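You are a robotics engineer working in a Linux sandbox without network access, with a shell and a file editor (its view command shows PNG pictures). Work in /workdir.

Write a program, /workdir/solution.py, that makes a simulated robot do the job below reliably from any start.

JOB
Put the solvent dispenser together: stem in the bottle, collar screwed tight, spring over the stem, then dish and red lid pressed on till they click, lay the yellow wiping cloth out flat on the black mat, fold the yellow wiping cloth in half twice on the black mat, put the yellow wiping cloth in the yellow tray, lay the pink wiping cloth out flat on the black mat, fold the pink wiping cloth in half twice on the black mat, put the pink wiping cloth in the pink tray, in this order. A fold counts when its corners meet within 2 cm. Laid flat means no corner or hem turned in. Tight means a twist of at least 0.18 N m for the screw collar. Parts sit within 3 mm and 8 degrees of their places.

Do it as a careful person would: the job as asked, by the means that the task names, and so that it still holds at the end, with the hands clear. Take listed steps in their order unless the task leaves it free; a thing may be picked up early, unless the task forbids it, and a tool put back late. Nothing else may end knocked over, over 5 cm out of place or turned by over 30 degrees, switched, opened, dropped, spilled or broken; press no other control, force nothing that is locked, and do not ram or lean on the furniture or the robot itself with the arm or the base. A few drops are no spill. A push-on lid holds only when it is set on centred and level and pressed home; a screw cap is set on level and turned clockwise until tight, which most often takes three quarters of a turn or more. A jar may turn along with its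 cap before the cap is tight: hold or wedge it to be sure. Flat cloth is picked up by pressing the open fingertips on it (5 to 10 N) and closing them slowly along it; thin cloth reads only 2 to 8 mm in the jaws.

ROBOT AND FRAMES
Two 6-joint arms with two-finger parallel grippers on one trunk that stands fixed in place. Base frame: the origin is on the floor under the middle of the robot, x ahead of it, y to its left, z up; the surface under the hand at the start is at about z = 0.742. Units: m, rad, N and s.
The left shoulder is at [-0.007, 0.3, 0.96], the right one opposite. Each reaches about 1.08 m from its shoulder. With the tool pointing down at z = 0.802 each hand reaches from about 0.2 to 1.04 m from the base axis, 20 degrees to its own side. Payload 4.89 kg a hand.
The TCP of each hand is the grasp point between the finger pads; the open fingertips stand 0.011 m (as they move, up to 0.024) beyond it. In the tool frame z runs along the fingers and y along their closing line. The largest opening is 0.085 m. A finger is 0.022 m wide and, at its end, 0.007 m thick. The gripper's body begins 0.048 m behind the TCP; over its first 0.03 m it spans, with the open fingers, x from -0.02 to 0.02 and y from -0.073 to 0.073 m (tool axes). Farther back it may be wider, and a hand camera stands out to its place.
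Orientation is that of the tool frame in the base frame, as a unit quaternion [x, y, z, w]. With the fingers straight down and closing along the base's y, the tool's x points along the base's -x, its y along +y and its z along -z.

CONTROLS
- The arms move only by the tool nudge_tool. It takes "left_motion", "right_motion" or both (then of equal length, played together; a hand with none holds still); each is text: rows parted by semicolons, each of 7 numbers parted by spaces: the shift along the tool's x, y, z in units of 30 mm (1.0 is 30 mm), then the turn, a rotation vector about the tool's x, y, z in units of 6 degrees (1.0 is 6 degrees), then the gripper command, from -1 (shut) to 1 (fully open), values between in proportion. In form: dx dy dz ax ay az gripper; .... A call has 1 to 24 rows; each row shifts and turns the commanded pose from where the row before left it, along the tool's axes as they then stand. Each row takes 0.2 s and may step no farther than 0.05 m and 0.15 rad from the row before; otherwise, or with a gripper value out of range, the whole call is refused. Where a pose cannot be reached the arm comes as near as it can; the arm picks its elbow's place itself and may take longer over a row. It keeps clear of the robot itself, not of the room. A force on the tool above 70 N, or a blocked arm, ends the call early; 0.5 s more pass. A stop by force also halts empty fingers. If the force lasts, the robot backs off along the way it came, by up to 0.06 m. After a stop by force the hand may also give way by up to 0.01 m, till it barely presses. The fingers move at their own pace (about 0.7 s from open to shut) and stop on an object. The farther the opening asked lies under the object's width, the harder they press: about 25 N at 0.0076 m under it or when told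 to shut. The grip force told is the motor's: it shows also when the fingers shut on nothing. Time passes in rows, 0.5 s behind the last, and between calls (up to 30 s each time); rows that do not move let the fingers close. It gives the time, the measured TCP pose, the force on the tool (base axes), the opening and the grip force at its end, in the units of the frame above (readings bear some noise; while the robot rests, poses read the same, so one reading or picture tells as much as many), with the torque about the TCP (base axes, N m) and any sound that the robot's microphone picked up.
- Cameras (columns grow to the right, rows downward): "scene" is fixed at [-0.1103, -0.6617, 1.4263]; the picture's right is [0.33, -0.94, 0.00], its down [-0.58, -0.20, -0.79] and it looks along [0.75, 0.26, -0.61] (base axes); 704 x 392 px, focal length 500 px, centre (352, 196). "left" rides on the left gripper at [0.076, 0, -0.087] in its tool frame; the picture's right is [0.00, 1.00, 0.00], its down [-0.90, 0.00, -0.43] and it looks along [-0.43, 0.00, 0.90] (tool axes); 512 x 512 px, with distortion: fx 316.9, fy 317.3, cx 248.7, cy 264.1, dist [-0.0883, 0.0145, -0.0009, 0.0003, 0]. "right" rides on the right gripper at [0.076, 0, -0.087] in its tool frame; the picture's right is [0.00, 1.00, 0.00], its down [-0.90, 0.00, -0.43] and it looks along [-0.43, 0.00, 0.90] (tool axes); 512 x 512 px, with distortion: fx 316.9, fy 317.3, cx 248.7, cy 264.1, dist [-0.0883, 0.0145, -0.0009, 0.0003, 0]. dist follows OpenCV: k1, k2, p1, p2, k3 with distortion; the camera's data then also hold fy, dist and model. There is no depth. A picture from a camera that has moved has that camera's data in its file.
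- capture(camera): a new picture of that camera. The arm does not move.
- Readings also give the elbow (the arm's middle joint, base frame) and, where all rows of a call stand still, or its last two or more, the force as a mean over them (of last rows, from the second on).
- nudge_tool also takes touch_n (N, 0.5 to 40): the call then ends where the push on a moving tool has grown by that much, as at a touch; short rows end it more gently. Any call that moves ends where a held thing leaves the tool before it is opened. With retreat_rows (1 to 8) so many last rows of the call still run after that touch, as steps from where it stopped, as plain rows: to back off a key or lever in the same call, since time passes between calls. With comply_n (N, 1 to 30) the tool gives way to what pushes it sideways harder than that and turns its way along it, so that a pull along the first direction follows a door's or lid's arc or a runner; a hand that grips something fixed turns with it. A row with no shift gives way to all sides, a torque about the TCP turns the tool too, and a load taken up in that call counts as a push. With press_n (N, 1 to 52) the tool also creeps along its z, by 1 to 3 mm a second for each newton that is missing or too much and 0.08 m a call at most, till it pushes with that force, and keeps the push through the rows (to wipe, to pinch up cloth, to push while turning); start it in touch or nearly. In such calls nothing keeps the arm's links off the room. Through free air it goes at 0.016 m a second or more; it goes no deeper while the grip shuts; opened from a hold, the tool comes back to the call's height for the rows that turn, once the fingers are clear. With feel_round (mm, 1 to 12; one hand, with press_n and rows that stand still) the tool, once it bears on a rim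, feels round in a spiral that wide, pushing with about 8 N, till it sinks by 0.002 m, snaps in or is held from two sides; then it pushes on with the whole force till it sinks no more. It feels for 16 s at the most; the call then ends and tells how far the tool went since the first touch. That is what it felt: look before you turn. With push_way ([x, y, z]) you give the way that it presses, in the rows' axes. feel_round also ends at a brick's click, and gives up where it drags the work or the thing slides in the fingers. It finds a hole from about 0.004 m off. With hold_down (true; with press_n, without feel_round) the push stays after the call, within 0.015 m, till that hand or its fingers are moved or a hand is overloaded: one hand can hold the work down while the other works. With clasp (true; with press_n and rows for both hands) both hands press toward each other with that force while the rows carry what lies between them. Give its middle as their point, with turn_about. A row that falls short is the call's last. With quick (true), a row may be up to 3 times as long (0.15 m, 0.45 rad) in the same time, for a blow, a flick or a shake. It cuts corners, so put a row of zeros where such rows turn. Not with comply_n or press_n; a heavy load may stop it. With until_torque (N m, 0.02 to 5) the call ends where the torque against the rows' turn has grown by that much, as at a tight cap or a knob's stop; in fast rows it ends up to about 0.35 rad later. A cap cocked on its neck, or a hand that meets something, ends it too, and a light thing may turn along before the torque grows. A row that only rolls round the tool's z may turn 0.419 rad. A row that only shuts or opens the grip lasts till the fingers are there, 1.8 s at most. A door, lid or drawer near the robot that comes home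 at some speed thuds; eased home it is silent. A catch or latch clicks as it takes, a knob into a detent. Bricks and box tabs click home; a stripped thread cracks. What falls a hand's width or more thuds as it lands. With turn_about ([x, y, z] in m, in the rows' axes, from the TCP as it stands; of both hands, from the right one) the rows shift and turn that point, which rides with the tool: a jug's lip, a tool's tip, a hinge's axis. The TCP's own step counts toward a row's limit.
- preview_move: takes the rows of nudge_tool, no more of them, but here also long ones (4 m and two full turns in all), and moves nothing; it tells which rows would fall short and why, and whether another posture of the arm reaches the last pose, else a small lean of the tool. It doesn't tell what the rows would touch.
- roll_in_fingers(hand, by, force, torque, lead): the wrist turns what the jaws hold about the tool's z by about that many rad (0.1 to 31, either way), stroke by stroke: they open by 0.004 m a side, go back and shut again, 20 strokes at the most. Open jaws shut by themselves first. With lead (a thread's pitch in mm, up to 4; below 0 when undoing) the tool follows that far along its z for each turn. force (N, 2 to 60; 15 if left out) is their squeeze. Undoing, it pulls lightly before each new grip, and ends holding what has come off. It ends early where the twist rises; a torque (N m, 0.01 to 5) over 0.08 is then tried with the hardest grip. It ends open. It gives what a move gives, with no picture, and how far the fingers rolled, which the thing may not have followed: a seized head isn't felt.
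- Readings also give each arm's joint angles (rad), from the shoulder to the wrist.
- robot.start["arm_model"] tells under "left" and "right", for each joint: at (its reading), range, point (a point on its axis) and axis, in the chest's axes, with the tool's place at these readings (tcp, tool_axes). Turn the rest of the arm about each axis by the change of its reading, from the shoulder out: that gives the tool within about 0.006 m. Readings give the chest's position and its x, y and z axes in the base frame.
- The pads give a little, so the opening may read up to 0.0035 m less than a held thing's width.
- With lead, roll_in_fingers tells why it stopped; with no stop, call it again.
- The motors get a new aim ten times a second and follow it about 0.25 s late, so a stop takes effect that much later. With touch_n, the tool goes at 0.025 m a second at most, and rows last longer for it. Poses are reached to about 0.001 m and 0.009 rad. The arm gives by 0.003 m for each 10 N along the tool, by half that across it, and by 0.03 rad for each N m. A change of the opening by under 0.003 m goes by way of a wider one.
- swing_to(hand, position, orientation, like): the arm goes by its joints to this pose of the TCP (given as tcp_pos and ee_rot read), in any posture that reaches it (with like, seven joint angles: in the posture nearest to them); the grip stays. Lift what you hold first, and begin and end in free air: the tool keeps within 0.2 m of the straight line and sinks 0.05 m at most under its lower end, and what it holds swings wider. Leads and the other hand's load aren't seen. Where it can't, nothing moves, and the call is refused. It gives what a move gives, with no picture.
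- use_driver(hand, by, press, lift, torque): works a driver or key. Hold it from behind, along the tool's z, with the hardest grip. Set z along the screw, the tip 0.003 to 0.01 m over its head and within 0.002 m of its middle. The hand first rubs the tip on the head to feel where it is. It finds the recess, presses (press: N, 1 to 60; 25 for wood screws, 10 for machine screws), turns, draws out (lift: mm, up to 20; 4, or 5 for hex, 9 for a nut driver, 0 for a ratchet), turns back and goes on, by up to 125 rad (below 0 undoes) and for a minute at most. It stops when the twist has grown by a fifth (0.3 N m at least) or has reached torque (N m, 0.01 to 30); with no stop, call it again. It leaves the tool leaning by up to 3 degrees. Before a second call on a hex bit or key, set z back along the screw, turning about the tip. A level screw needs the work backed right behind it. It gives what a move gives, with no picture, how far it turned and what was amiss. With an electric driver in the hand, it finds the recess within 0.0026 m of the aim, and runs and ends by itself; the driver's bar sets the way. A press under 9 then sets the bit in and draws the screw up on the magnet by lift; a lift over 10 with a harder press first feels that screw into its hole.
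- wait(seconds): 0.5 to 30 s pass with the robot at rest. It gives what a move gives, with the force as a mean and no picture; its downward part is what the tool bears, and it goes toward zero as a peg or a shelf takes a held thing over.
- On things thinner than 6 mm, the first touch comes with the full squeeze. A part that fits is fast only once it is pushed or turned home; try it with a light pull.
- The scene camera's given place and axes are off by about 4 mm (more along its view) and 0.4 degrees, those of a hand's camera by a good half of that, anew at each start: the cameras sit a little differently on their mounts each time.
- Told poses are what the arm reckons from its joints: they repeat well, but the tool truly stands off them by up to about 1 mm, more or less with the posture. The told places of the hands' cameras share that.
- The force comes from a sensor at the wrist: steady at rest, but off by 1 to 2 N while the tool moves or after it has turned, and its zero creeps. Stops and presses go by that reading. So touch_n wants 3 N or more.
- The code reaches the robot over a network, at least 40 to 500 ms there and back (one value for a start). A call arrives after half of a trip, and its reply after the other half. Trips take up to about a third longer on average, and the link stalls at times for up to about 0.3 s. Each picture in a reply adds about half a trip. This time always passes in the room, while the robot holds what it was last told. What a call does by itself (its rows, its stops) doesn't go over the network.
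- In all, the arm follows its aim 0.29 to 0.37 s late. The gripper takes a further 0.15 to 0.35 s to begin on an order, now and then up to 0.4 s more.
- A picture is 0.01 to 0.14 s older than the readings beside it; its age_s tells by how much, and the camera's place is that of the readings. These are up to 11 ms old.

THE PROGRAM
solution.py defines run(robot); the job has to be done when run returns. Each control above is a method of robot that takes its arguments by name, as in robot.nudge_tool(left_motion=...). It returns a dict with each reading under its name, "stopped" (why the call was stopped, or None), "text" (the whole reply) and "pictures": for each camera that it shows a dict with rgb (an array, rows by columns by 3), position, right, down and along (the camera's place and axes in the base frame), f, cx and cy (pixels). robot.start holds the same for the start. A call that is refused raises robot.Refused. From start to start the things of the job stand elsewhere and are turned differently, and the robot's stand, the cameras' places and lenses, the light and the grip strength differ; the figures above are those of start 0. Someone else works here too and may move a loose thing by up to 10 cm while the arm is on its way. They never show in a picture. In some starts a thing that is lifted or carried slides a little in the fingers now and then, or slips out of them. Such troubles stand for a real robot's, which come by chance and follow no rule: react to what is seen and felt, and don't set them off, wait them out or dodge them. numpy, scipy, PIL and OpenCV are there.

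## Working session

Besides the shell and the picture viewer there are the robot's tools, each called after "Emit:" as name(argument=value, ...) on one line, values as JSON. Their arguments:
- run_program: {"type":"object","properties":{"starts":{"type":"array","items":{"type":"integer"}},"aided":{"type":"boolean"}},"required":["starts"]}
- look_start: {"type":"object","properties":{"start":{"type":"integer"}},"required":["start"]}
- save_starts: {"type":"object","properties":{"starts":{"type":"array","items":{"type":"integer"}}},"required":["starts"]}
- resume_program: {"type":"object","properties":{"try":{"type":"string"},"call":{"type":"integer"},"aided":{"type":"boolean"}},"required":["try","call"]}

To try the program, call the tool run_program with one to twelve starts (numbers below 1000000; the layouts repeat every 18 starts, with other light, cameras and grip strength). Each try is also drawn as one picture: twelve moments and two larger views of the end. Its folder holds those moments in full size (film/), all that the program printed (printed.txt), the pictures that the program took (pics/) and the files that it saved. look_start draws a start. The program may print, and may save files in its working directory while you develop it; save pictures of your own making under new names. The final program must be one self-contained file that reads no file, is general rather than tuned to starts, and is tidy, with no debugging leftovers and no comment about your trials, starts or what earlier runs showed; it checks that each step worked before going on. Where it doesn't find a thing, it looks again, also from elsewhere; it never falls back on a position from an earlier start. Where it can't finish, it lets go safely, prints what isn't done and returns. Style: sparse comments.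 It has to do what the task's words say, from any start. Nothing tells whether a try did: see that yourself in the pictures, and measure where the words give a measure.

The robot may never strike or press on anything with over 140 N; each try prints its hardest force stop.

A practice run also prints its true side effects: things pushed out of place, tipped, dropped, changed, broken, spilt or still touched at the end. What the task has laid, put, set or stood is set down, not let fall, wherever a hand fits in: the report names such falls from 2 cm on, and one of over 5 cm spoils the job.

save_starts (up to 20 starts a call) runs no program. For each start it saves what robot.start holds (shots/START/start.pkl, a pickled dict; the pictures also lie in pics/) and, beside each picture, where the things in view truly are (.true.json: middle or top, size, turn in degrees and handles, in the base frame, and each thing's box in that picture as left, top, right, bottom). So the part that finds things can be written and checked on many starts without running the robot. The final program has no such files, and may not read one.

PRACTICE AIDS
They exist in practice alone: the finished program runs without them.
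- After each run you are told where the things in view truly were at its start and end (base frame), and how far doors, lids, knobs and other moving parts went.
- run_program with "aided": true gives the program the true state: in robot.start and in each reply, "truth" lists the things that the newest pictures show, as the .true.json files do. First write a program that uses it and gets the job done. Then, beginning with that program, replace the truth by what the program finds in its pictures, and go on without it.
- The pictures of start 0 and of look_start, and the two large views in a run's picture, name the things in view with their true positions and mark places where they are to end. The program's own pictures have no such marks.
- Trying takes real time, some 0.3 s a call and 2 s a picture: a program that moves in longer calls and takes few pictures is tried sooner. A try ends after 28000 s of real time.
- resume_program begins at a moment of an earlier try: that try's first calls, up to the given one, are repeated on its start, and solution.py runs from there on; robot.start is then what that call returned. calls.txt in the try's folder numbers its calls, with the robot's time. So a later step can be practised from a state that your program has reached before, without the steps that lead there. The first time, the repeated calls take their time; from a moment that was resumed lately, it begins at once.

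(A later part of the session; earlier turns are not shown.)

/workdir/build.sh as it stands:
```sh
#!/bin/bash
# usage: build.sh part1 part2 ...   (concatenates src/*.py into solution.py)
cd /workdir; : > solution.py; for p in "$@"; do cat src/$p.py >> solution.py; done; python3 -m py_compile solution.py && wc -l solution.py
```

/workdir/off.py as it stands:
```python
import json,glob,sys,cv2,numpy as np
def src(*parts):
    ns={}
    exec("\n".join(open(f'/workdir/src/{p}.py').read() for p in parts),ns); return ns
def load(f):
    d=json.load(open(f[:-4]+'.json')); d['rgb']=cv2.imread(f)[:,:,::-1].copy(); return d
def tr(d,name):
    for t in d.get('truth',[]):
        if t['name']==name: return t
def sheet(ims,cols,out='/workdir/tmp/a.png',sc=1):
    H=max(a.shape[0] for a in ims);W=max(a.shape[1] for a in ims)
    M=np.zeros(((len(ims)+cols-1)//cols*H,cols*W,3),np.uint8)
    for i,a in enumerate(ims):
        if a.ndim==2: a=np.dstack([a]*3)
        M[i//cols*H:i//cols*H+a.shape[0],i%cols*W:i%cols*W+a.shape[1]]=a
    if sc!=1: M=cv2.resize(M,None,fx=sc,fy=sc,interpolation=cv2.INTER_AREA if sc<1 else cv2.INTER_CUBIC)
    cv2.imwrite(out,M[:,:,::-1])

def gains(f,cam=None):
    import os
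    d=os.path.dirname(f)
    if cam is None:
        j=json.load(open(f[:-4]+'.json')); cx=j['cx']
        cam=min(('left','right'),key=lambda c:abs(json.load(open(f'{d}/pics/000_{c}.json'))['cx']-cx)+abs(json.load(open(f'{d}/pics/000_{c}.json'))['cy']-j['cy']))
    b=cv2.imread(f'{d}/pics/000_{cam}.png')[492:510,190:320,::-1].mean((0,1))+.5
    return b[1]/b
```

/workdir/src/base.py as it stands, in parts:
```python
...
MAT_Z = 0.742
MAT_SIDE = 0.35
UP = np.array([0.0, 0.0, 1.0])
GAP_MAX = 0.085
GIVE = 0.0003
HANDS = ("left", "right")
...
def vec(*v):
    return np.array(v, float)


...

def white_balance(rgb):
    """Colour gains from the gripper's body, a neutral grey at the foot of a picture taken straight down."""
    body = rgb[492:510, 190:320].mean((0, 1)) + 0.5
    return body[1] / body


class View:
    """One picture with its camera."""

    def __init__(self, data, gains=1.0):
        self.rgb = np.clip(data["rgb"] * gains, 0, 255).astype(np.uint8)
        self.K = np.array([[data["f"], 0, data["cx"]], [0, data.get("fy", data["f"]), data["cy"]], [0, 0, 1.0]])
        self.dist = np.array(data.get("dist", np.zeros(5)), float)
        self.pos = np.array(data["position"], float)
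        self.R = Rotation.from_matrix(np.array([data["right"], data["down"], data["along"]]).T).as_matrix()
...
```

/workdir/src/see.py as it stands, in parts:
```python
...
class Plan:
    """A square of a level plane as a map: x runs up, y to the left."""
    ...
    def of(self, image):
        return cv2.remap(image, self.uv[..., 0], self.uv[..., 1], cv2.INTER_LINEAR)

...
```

View /workdir/tmp/a.png

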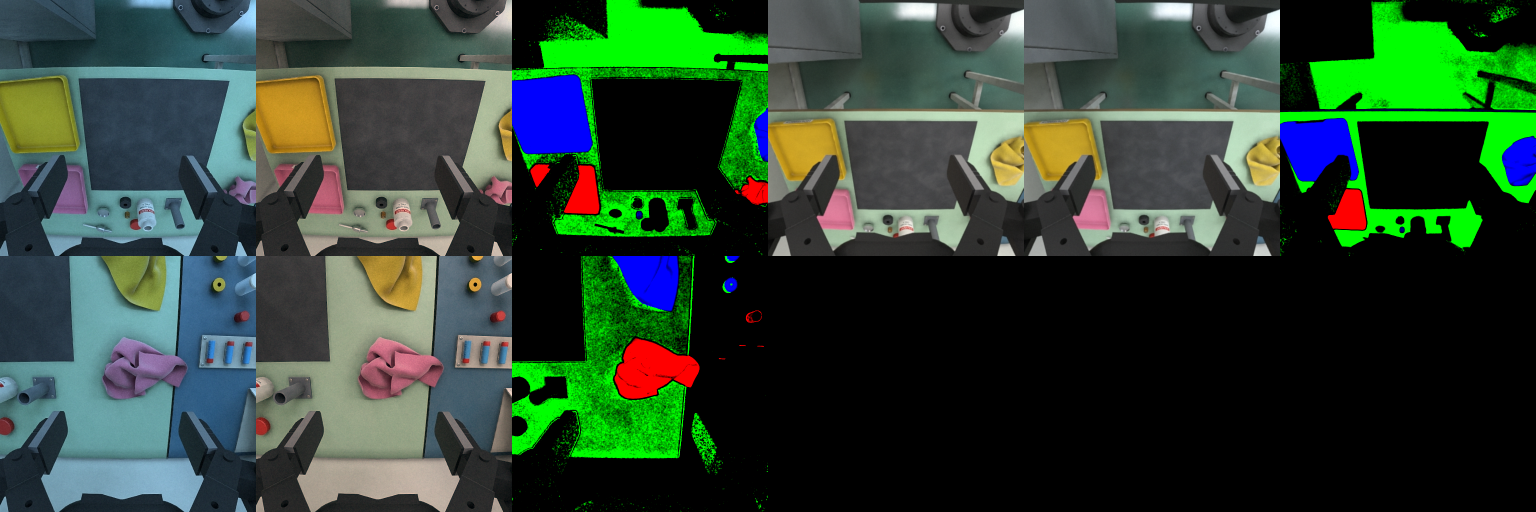

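```bash
cd /workdir; cat > z5.py <<'E'
from off import *
ns=src('base','see','csee'); globals().update(ns)
for r in sorted(glob.glob('runs/01[4567]_*')):
    d=load(r+'/pics/000_right.png'); g=white_balance(d['rgb']); v=View(d,g)
    n=int(r.split('start')[1])%18
    mat=vec(*[(.6,-.435),(.55,-.335),(.55,-.385),(.55,-.435),(.55,-.485),(.6,-.335),(.6,-.335),(.55,-.385),(.6,-.335),(.6,-.385),(.6,-.335),(.65,-.435),(.55,-.385),(.55,-.485),(.55,-.385),(.65,-.385),(.55,-.385),(.55,-.485)][n],.742)
    pl=Plan(v,mat,.3,.742,.004); im=pl.of(d['rgb']).astype(float); dd=np.abs(pl.P-mat)[...,:2].max(-1)
    m=np.median(im[(dd<.15)&pl.seen],0); tb=im[(dd>.19)&(dd<.24)&pl.seen&(pl.of(v.shades.table)>.3)&(pl.P[...,0]>mat[0]-.17)]; t=np.median(tb,0)
    print(r[5:],np.round(g,2),'mat',np.round(m[1]/m,2),'table/body',np.round(t*g/t[1],2),'table/mat',np.round(t*m[1]/m/t[1],2),'raw',np.round(t/t[1],2),t[1])
E
python3 z5.py
```

```text
014_start38 [1.06 1.   0.96] mat [1.06 1.   0.91] table/body [0.86 1.   0.86] table/mat [0.86 1.   0.81] raw [0.81 1.   0.89] 136.0
014_start39 [1.02 1.   0.96] mat [1.02 1.   0.93] table/body [0.86 1.   0.85] table/mat [0.86 1.   0.83] raw [0.84 1.   0.89] 158.0
014_start41 [1.04 1.   1.  ] mat [1.03 1.   0.94] table/body [0.86 1.   0.88] table/mat [0.86 1.   0.83] raw [0.83 1.   0.88] 164.0
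014_start42 [1.07 1.   0.98] mat [1.06 1.   0.94] table/body [0.88 1.   0.87] table/mat [0.87 1.   0.84] raw [0.82 1.   0.89] 165.0
014_start43 [1.02 1.   0.97] mat [1.04 1.   0.94] table/body [0.85 1.   0.86] table/mat [0.87 1.   0.83] raw [0.84 1.   0.89] 154.0
014_start45 [0.97 1.   1.  ] mat [0.98 1.   0.97] table/body [0.85 1.   0.87] table/mat [0.86 1.   0.83] raw [0.88 1.   0.86] 146.0
014_start46 [1.01 1.   0.98] mat [1.   1.   0.93] table/body [0.86 1.   0.87] table/mat [0.85 1.   0.82] raw [0.85 1.   0.89] 149.0
014_start47 [1.01 1.   1.01] mat [1.02 1.   0.97] table/body [0.85 1.   0.85] table/mat [0.86 1.   0.82] raw [0.85 1.   0.85] 151.0
014_start48 [1.04 1.   1.02] mat [1.05 1.   0.97] table/body [0.87 1.   0.88] table/mat [0.88 1.   0.84] raw [0.84 1.   0.86] 173.0
014_start50 [1.03 1.   1.02] mat [1.03 1.   0.96] table/body [0.87 1.   0.89] table/mat [0.87 1.   0.83] raw [0.84 1.   0.87] 180.0
014_start52 [1.01 1.   0.99] mat [1.   1.   0.96] table/body [0.85 1.   0.85] table/mat [0.84 1.   0.83] raw [0.84 1.   0.86] 130.0
014_start53 [1.01 1.   1.01] mat [1.02 1.   0.98] table/body [0.85 1.   0.86] table/mat [0.85 1.   0.84] raw [0.84 1.   0.85] 163.0
015_start103 [1.02 1.   0.96] mat [1.04 1.   0.95] table/body [0.85 1.   0.84] table/mat [0.86 1.   0.83] raw [0.83 1.   0.88] 150.0
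015_start108 [0.99 1.   1.06] mat [0.99 1.   1.01] table/body [0.86 1.   0.88] table/mat [0.86 1.   0.84] raw [0.87 1.   0.83] 185.0
015_start121 [0.97 1.   1.02] mat [0.97 1.   0.97] table/body [0.86 1.   0.86] table/mat [0.86 1.   0.82] raw [0.89 1.   0.85] 157.0
015_start126 [1.   1.   1.05] mat [1. 1. 1.] table/body [0.86 1.   0.88] table/mat [0.86 1.   0.84] raw [0.86 1.   0.84] 153.0
015_start144 [1.04 1.   0.97] mat [1.05 1.   0.94] table/body [0.86 1.   0.85] table/mat [0.87 1.   0.83] raw [0.83 1.   0.88] 129.0
015_start67 [0.99 1.   1.01] mat [1.   1.   0.98] table/body [0.84 1.   0.85] table/mat [0.85 1.   0.82] raw [0.85 1.   0.83] 169.0
015_start85 [0.94 1.   1.08] mat [0.95 1.   1.02] table/body [0.85 1.   0.88] table/mat [0.86 1.   0.83] raw [0.9  1.   0.82] 147.0
015_start90 [0.98 1.   1.02] mat [0.98 1.   0.96] table/body [0.85 1.   0.88] table/mat [0.86 1.   0.83] raw [0.88 1.   0.86] 136.0
016_start139 [1.01 1.   1.  ] mat [1.   1.   0.97] table/body [0.86 1.   0.86] table/mat [0.85 1.   0.83] raw [0.85 1.   0.86] 164.0
016_start157 [0.99 1.   1.07] mat [1.   1.   1.02] table/body [0.87 1.   0.88] table/mat [0.87 1.   0.84] raw [0.87 1.   0.83] 151.0
016_start162 [1.01 1.   0.98] mat [1.03 1.   0.95] table/body [0.86 1.   0.86] table/mat [0.87 1.   0.83] raw [0.85 1.   0.88] 186.0
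016_start175 [0.96 1.   1.03] mat [0.97 1.   1.  ] table/body [0.85 1.   0.86] table/mat [0.86 1.   0.84] raw [0.89 1.   0.84] 164.0
016_start180 [1.02 1.   1.03] mat [1.01 1.   0.97] table/body [0.86 1.   0.88] table/mat [0.85 1.   0.83] raw [0.84 1.   0.85] 176.0
016_start193 [0.92 1.   1.08] mat [0.93 1.   1.02] table/body [0.84 1.   0.89] table/mat [0.85 1.   0.84] raw [0.91 1.   0.82] 139.0
016_start198 [1.   1.   1.05] mat [1.02 1.   1.  ] table/body [0.86 1.   0.88] table/mat [0.88 1.   0.84] raw [0.87 1.   0.84] 164.0
016_start216 [1.01 1.   1.03] mat [1.   1.   0.97] table/body [0.88 1.   0.88] table/mat [0.87 1.   0.83] raw [0.87 1.   0.86] 165.0
017_start211 [1.02 1.   1.  ] mat [1.02 1.   0.96] table/body [0.84 1.   0.86] table/mat [0.84 1.   0.82] raw [0.82 1.   0.85] 142.0
017_start229 [0.99 1.   1.05] mat [0.98 1.   1.  ] table/body [0.86 1.   0.88] table/mat [0.85 1.   0.84] raw [0.87 1.   0.84] 144.0
017_start234 [0.98 1.   1.08] mat [0.98 1.   1.03] table/body [0.86 1.   0.88] table/mat [0.87 1.   0.84] raw [0.88 1.   0.82] 158.0
017_start247 [1.03 1.   0.97] mat [1.05 1.   0.96] table/body [0.85 1.   0.85] table/mat [0.87 1.   0.83] raw [0.83 1.   0.87] 172.0
017_start252 [1.44 1.   0.81] mat [1.39 1.   0.79] table/body [0.93 1.   0.83] table/mat [0.89 1.   0.81] raw [0.64 1.   1.02] 160.0
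017_start265 [1.02 1.   1.02] mat [1.02 1.   0.97] table/body [0.86 1.   0.88] table/mat [0.86 1.   0.83] raw [0.85 1.   0.86] 165.0
017_start270 [0.98 1.   1.03] mat [1.   1.   0.97] table/body [0.85 1.   0.87] table/mat [0.87 1.   0.83] raw [0.87 1.   0.85] 187.0
017_start283 [1.   1.   1.01] mat [1.   1.   0.97] table/body [0.85 1.   0.86] table/mat [0.85 1.   0.82] raw [0.85 1.   0.85] 159.0
017_start288 [0.99 1.   1.03] mat [1.   1.   0.98] table/body [0.86 1.   0.88] table/mat [0.87 1.   0.84] raw [0.87 1.   0.85] 170.0
017_start301 [1.01 1.   1.  ] mat [1.02 1.   0.96] table/body [0.84 1.   0.85] table/mat [0.85 1.   0.82] raw [0.83 1.   0.85] 144.0
017_start306 [1.02 1.   1.  ] mat [1.04 1.   0.96] table/body [0.85 1.   0.85] table/mat [0.86 1.   0.82] raw [0.83 1.   0.85] 139.0
017_start324 [1.06 1.   0.98] mat [1.06 1.   0.93] table/body [0.86 1.   0.86] table/mat [0.85 1.   0.82] raw [0.81 1.   0.88] 151.0
```

```bash
cd /workdir; python3 - <<'E'
s=open('src/base.py').read()
a=s.index('def white_balance'); b=s.index('class View:')
s=s[:a]+'''def white_balance(rgb):
    """Colour gains from a picture taken straight down: roughly by the gripper's grey body, then by the table."""
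    body = rgb[492:510, 190:320].mean((0, 1)) + 0.5
    gains = body[1] / body
    smooth = cv2.blur(rgb, (5, 5)) * gains + 0.5
    tint = smooth / smooth[..., 1:2]
    table = (np.abs(tint - TABLE_TINT).max(-1) < 0.1) & (smooth[..., 1] > 110)
    return gains * TABLE_TINT / np.median(tint[table], 0) if table.mean() > 0.02 else gains


'''+s[b:]
s=s.replace('MAT_SIDE = 0.35\n','MAT_SIDE = 0.35\nTABLE_TINT = np.array([0.86, 1.0, 0.865])\n')
open('src/base.py','w').write(s)
s=open('off.py').read()
a=s.index("    b=cv2.imread(f'{d}/pics")
s=s[:a]+"    return src('base')['white_balance'](cv2.imread(f'{d}/pics/000_{cam}.png')[:,:,::-1].copy())\n"
open('off.py','w').write(s)
E
python3 - <<'E'
from off import *
ns=src('base','see','csee'); globals().update(ns)
for r in sorted(glob.glob('runs/01[47]_*')):
    o=[]
    for h in HANDS:
        d=load(r+f'/pics/000_{h}.png'); body=d['rgb'][492:510,190:320].mean((0,1)); o+=[np.round(white_balance(d['rgb'])/(body[1]/body),2)]
    print(r[5:],o)
for f in sorted(glob.glob('runs/017_start252/pics/*_right.png')):
    body=load(f)['rgb'][492:510,190:320].mean((0,1)); print(np.round(body[1]/body,2)[[0,2]],end='')
E
./build.sh base see csee rig dbg cdbg cloth x8
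```

```text
014_start38 [array([0.99, 1.  , 1.01]), array([1.  , 1.  , 1.01])]
014_start39 [array([1., 1., 1.]), array([1.01, 1.  , 1.02])]
014_start41 [array([0.98, 1.  , 1.02]), array([1.  , 1.  , 0.99])]
014_start42 [array([0.98, 1.  , 1.02]), array([0.99, 1.  , 1.01])]
014_start43 [array([0.98, 1.  , 1.  ]), array([1.01, 1.  , 1.01])]
014_start45 [array([0.99, 1.  , 0.99]), array([1.01, 1.  , 1.  ])]
014_start46 [array([1.  , 1.  , 1.01]), array([1.01, 1.  , 1.01])]
014_start47 [array([0.97, 1.  , 1.  ]), array([1.  , 1.  , 1.01])]
014_start48 [array([0.99, 1.  , 0.98]), array([1., 1., 1.])]
014_start50 [array([0.98, 1.  , 1.01]), array([0.99, 1.  , 0.99])]
014_start52 [array([1.  , 1.  , 1.01]), array([1.01, 1.  , 1.02])]
014_start53 [array([0.98, 1.  , 1.  ]), array([1., 1., 1.])]
017_start211 [array([1.  , 1.  , 1.01]), array([1.02, 1.  , 1.01])]
017_start229 [array([0.98, 1.  , 0.99]), array([1.  , 1.  , 0.99])]
017_start234 [array([0.97, 1.  , 0.99]), array([1.  , 1.  , 0.98])]
017_start247 [array([0.99, 1.  , 1.01]), array([1.  , 1.  , 1.01])]
017_start252 [array([0.98, 1.  , 1.  ]), array([0.92, 1.  , 1.04])]
017_start265 [array([0.98, 1.  , 0.99]), array([1.  , 1.  , 0.99])]
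017_start270 [array([1.  , 1.  , 0.99]), array([1.01, 1.  , 0.99])]
017_start283 [array([0.99, 1.  , 1.  ]), array([1.01, 1.  , 1.  ])]
017_start288 [array([0.99, 1.  , 1.  ]), array([1., 1., 1.])]
017_start301 [array([1.  , 1.  , 1.01]), array([1.02, 1.  , 1.02])]
017_start306 [array([0.99, 1.  , 1.  ]), array([1.01, 1.  , 1.01])]
017_start324 [array([0.97, 1.  , 1.01]), array([0.99, 1.  , 1.01])]
[1.45 0.81][1.47 0.82][2.18 0.93][2.23 0.93][2.07 0.93][2.2  0.92][2.15 0.93][2.15 0.93][1.91 0.98][1.91 1.02][2.18 0.93][2.15 0.94][2.14 0.93][2.12 0.94][2.17 0.94][2.23 0.93][2.14 0.94][1.9  0.97][2.2  0.93][2.19 0.93][2.24 0.93][2.23 0.93][2.09 0.94][2.15 0.94][2.04 0.96][1.83 1.04][2.17 0.94][2.18 0.93][2.15 0.93][2.2  0.94][2.17 0.93][2.19 0.92][1.95 0.99][1.76 1.14]1165 solution.py
```

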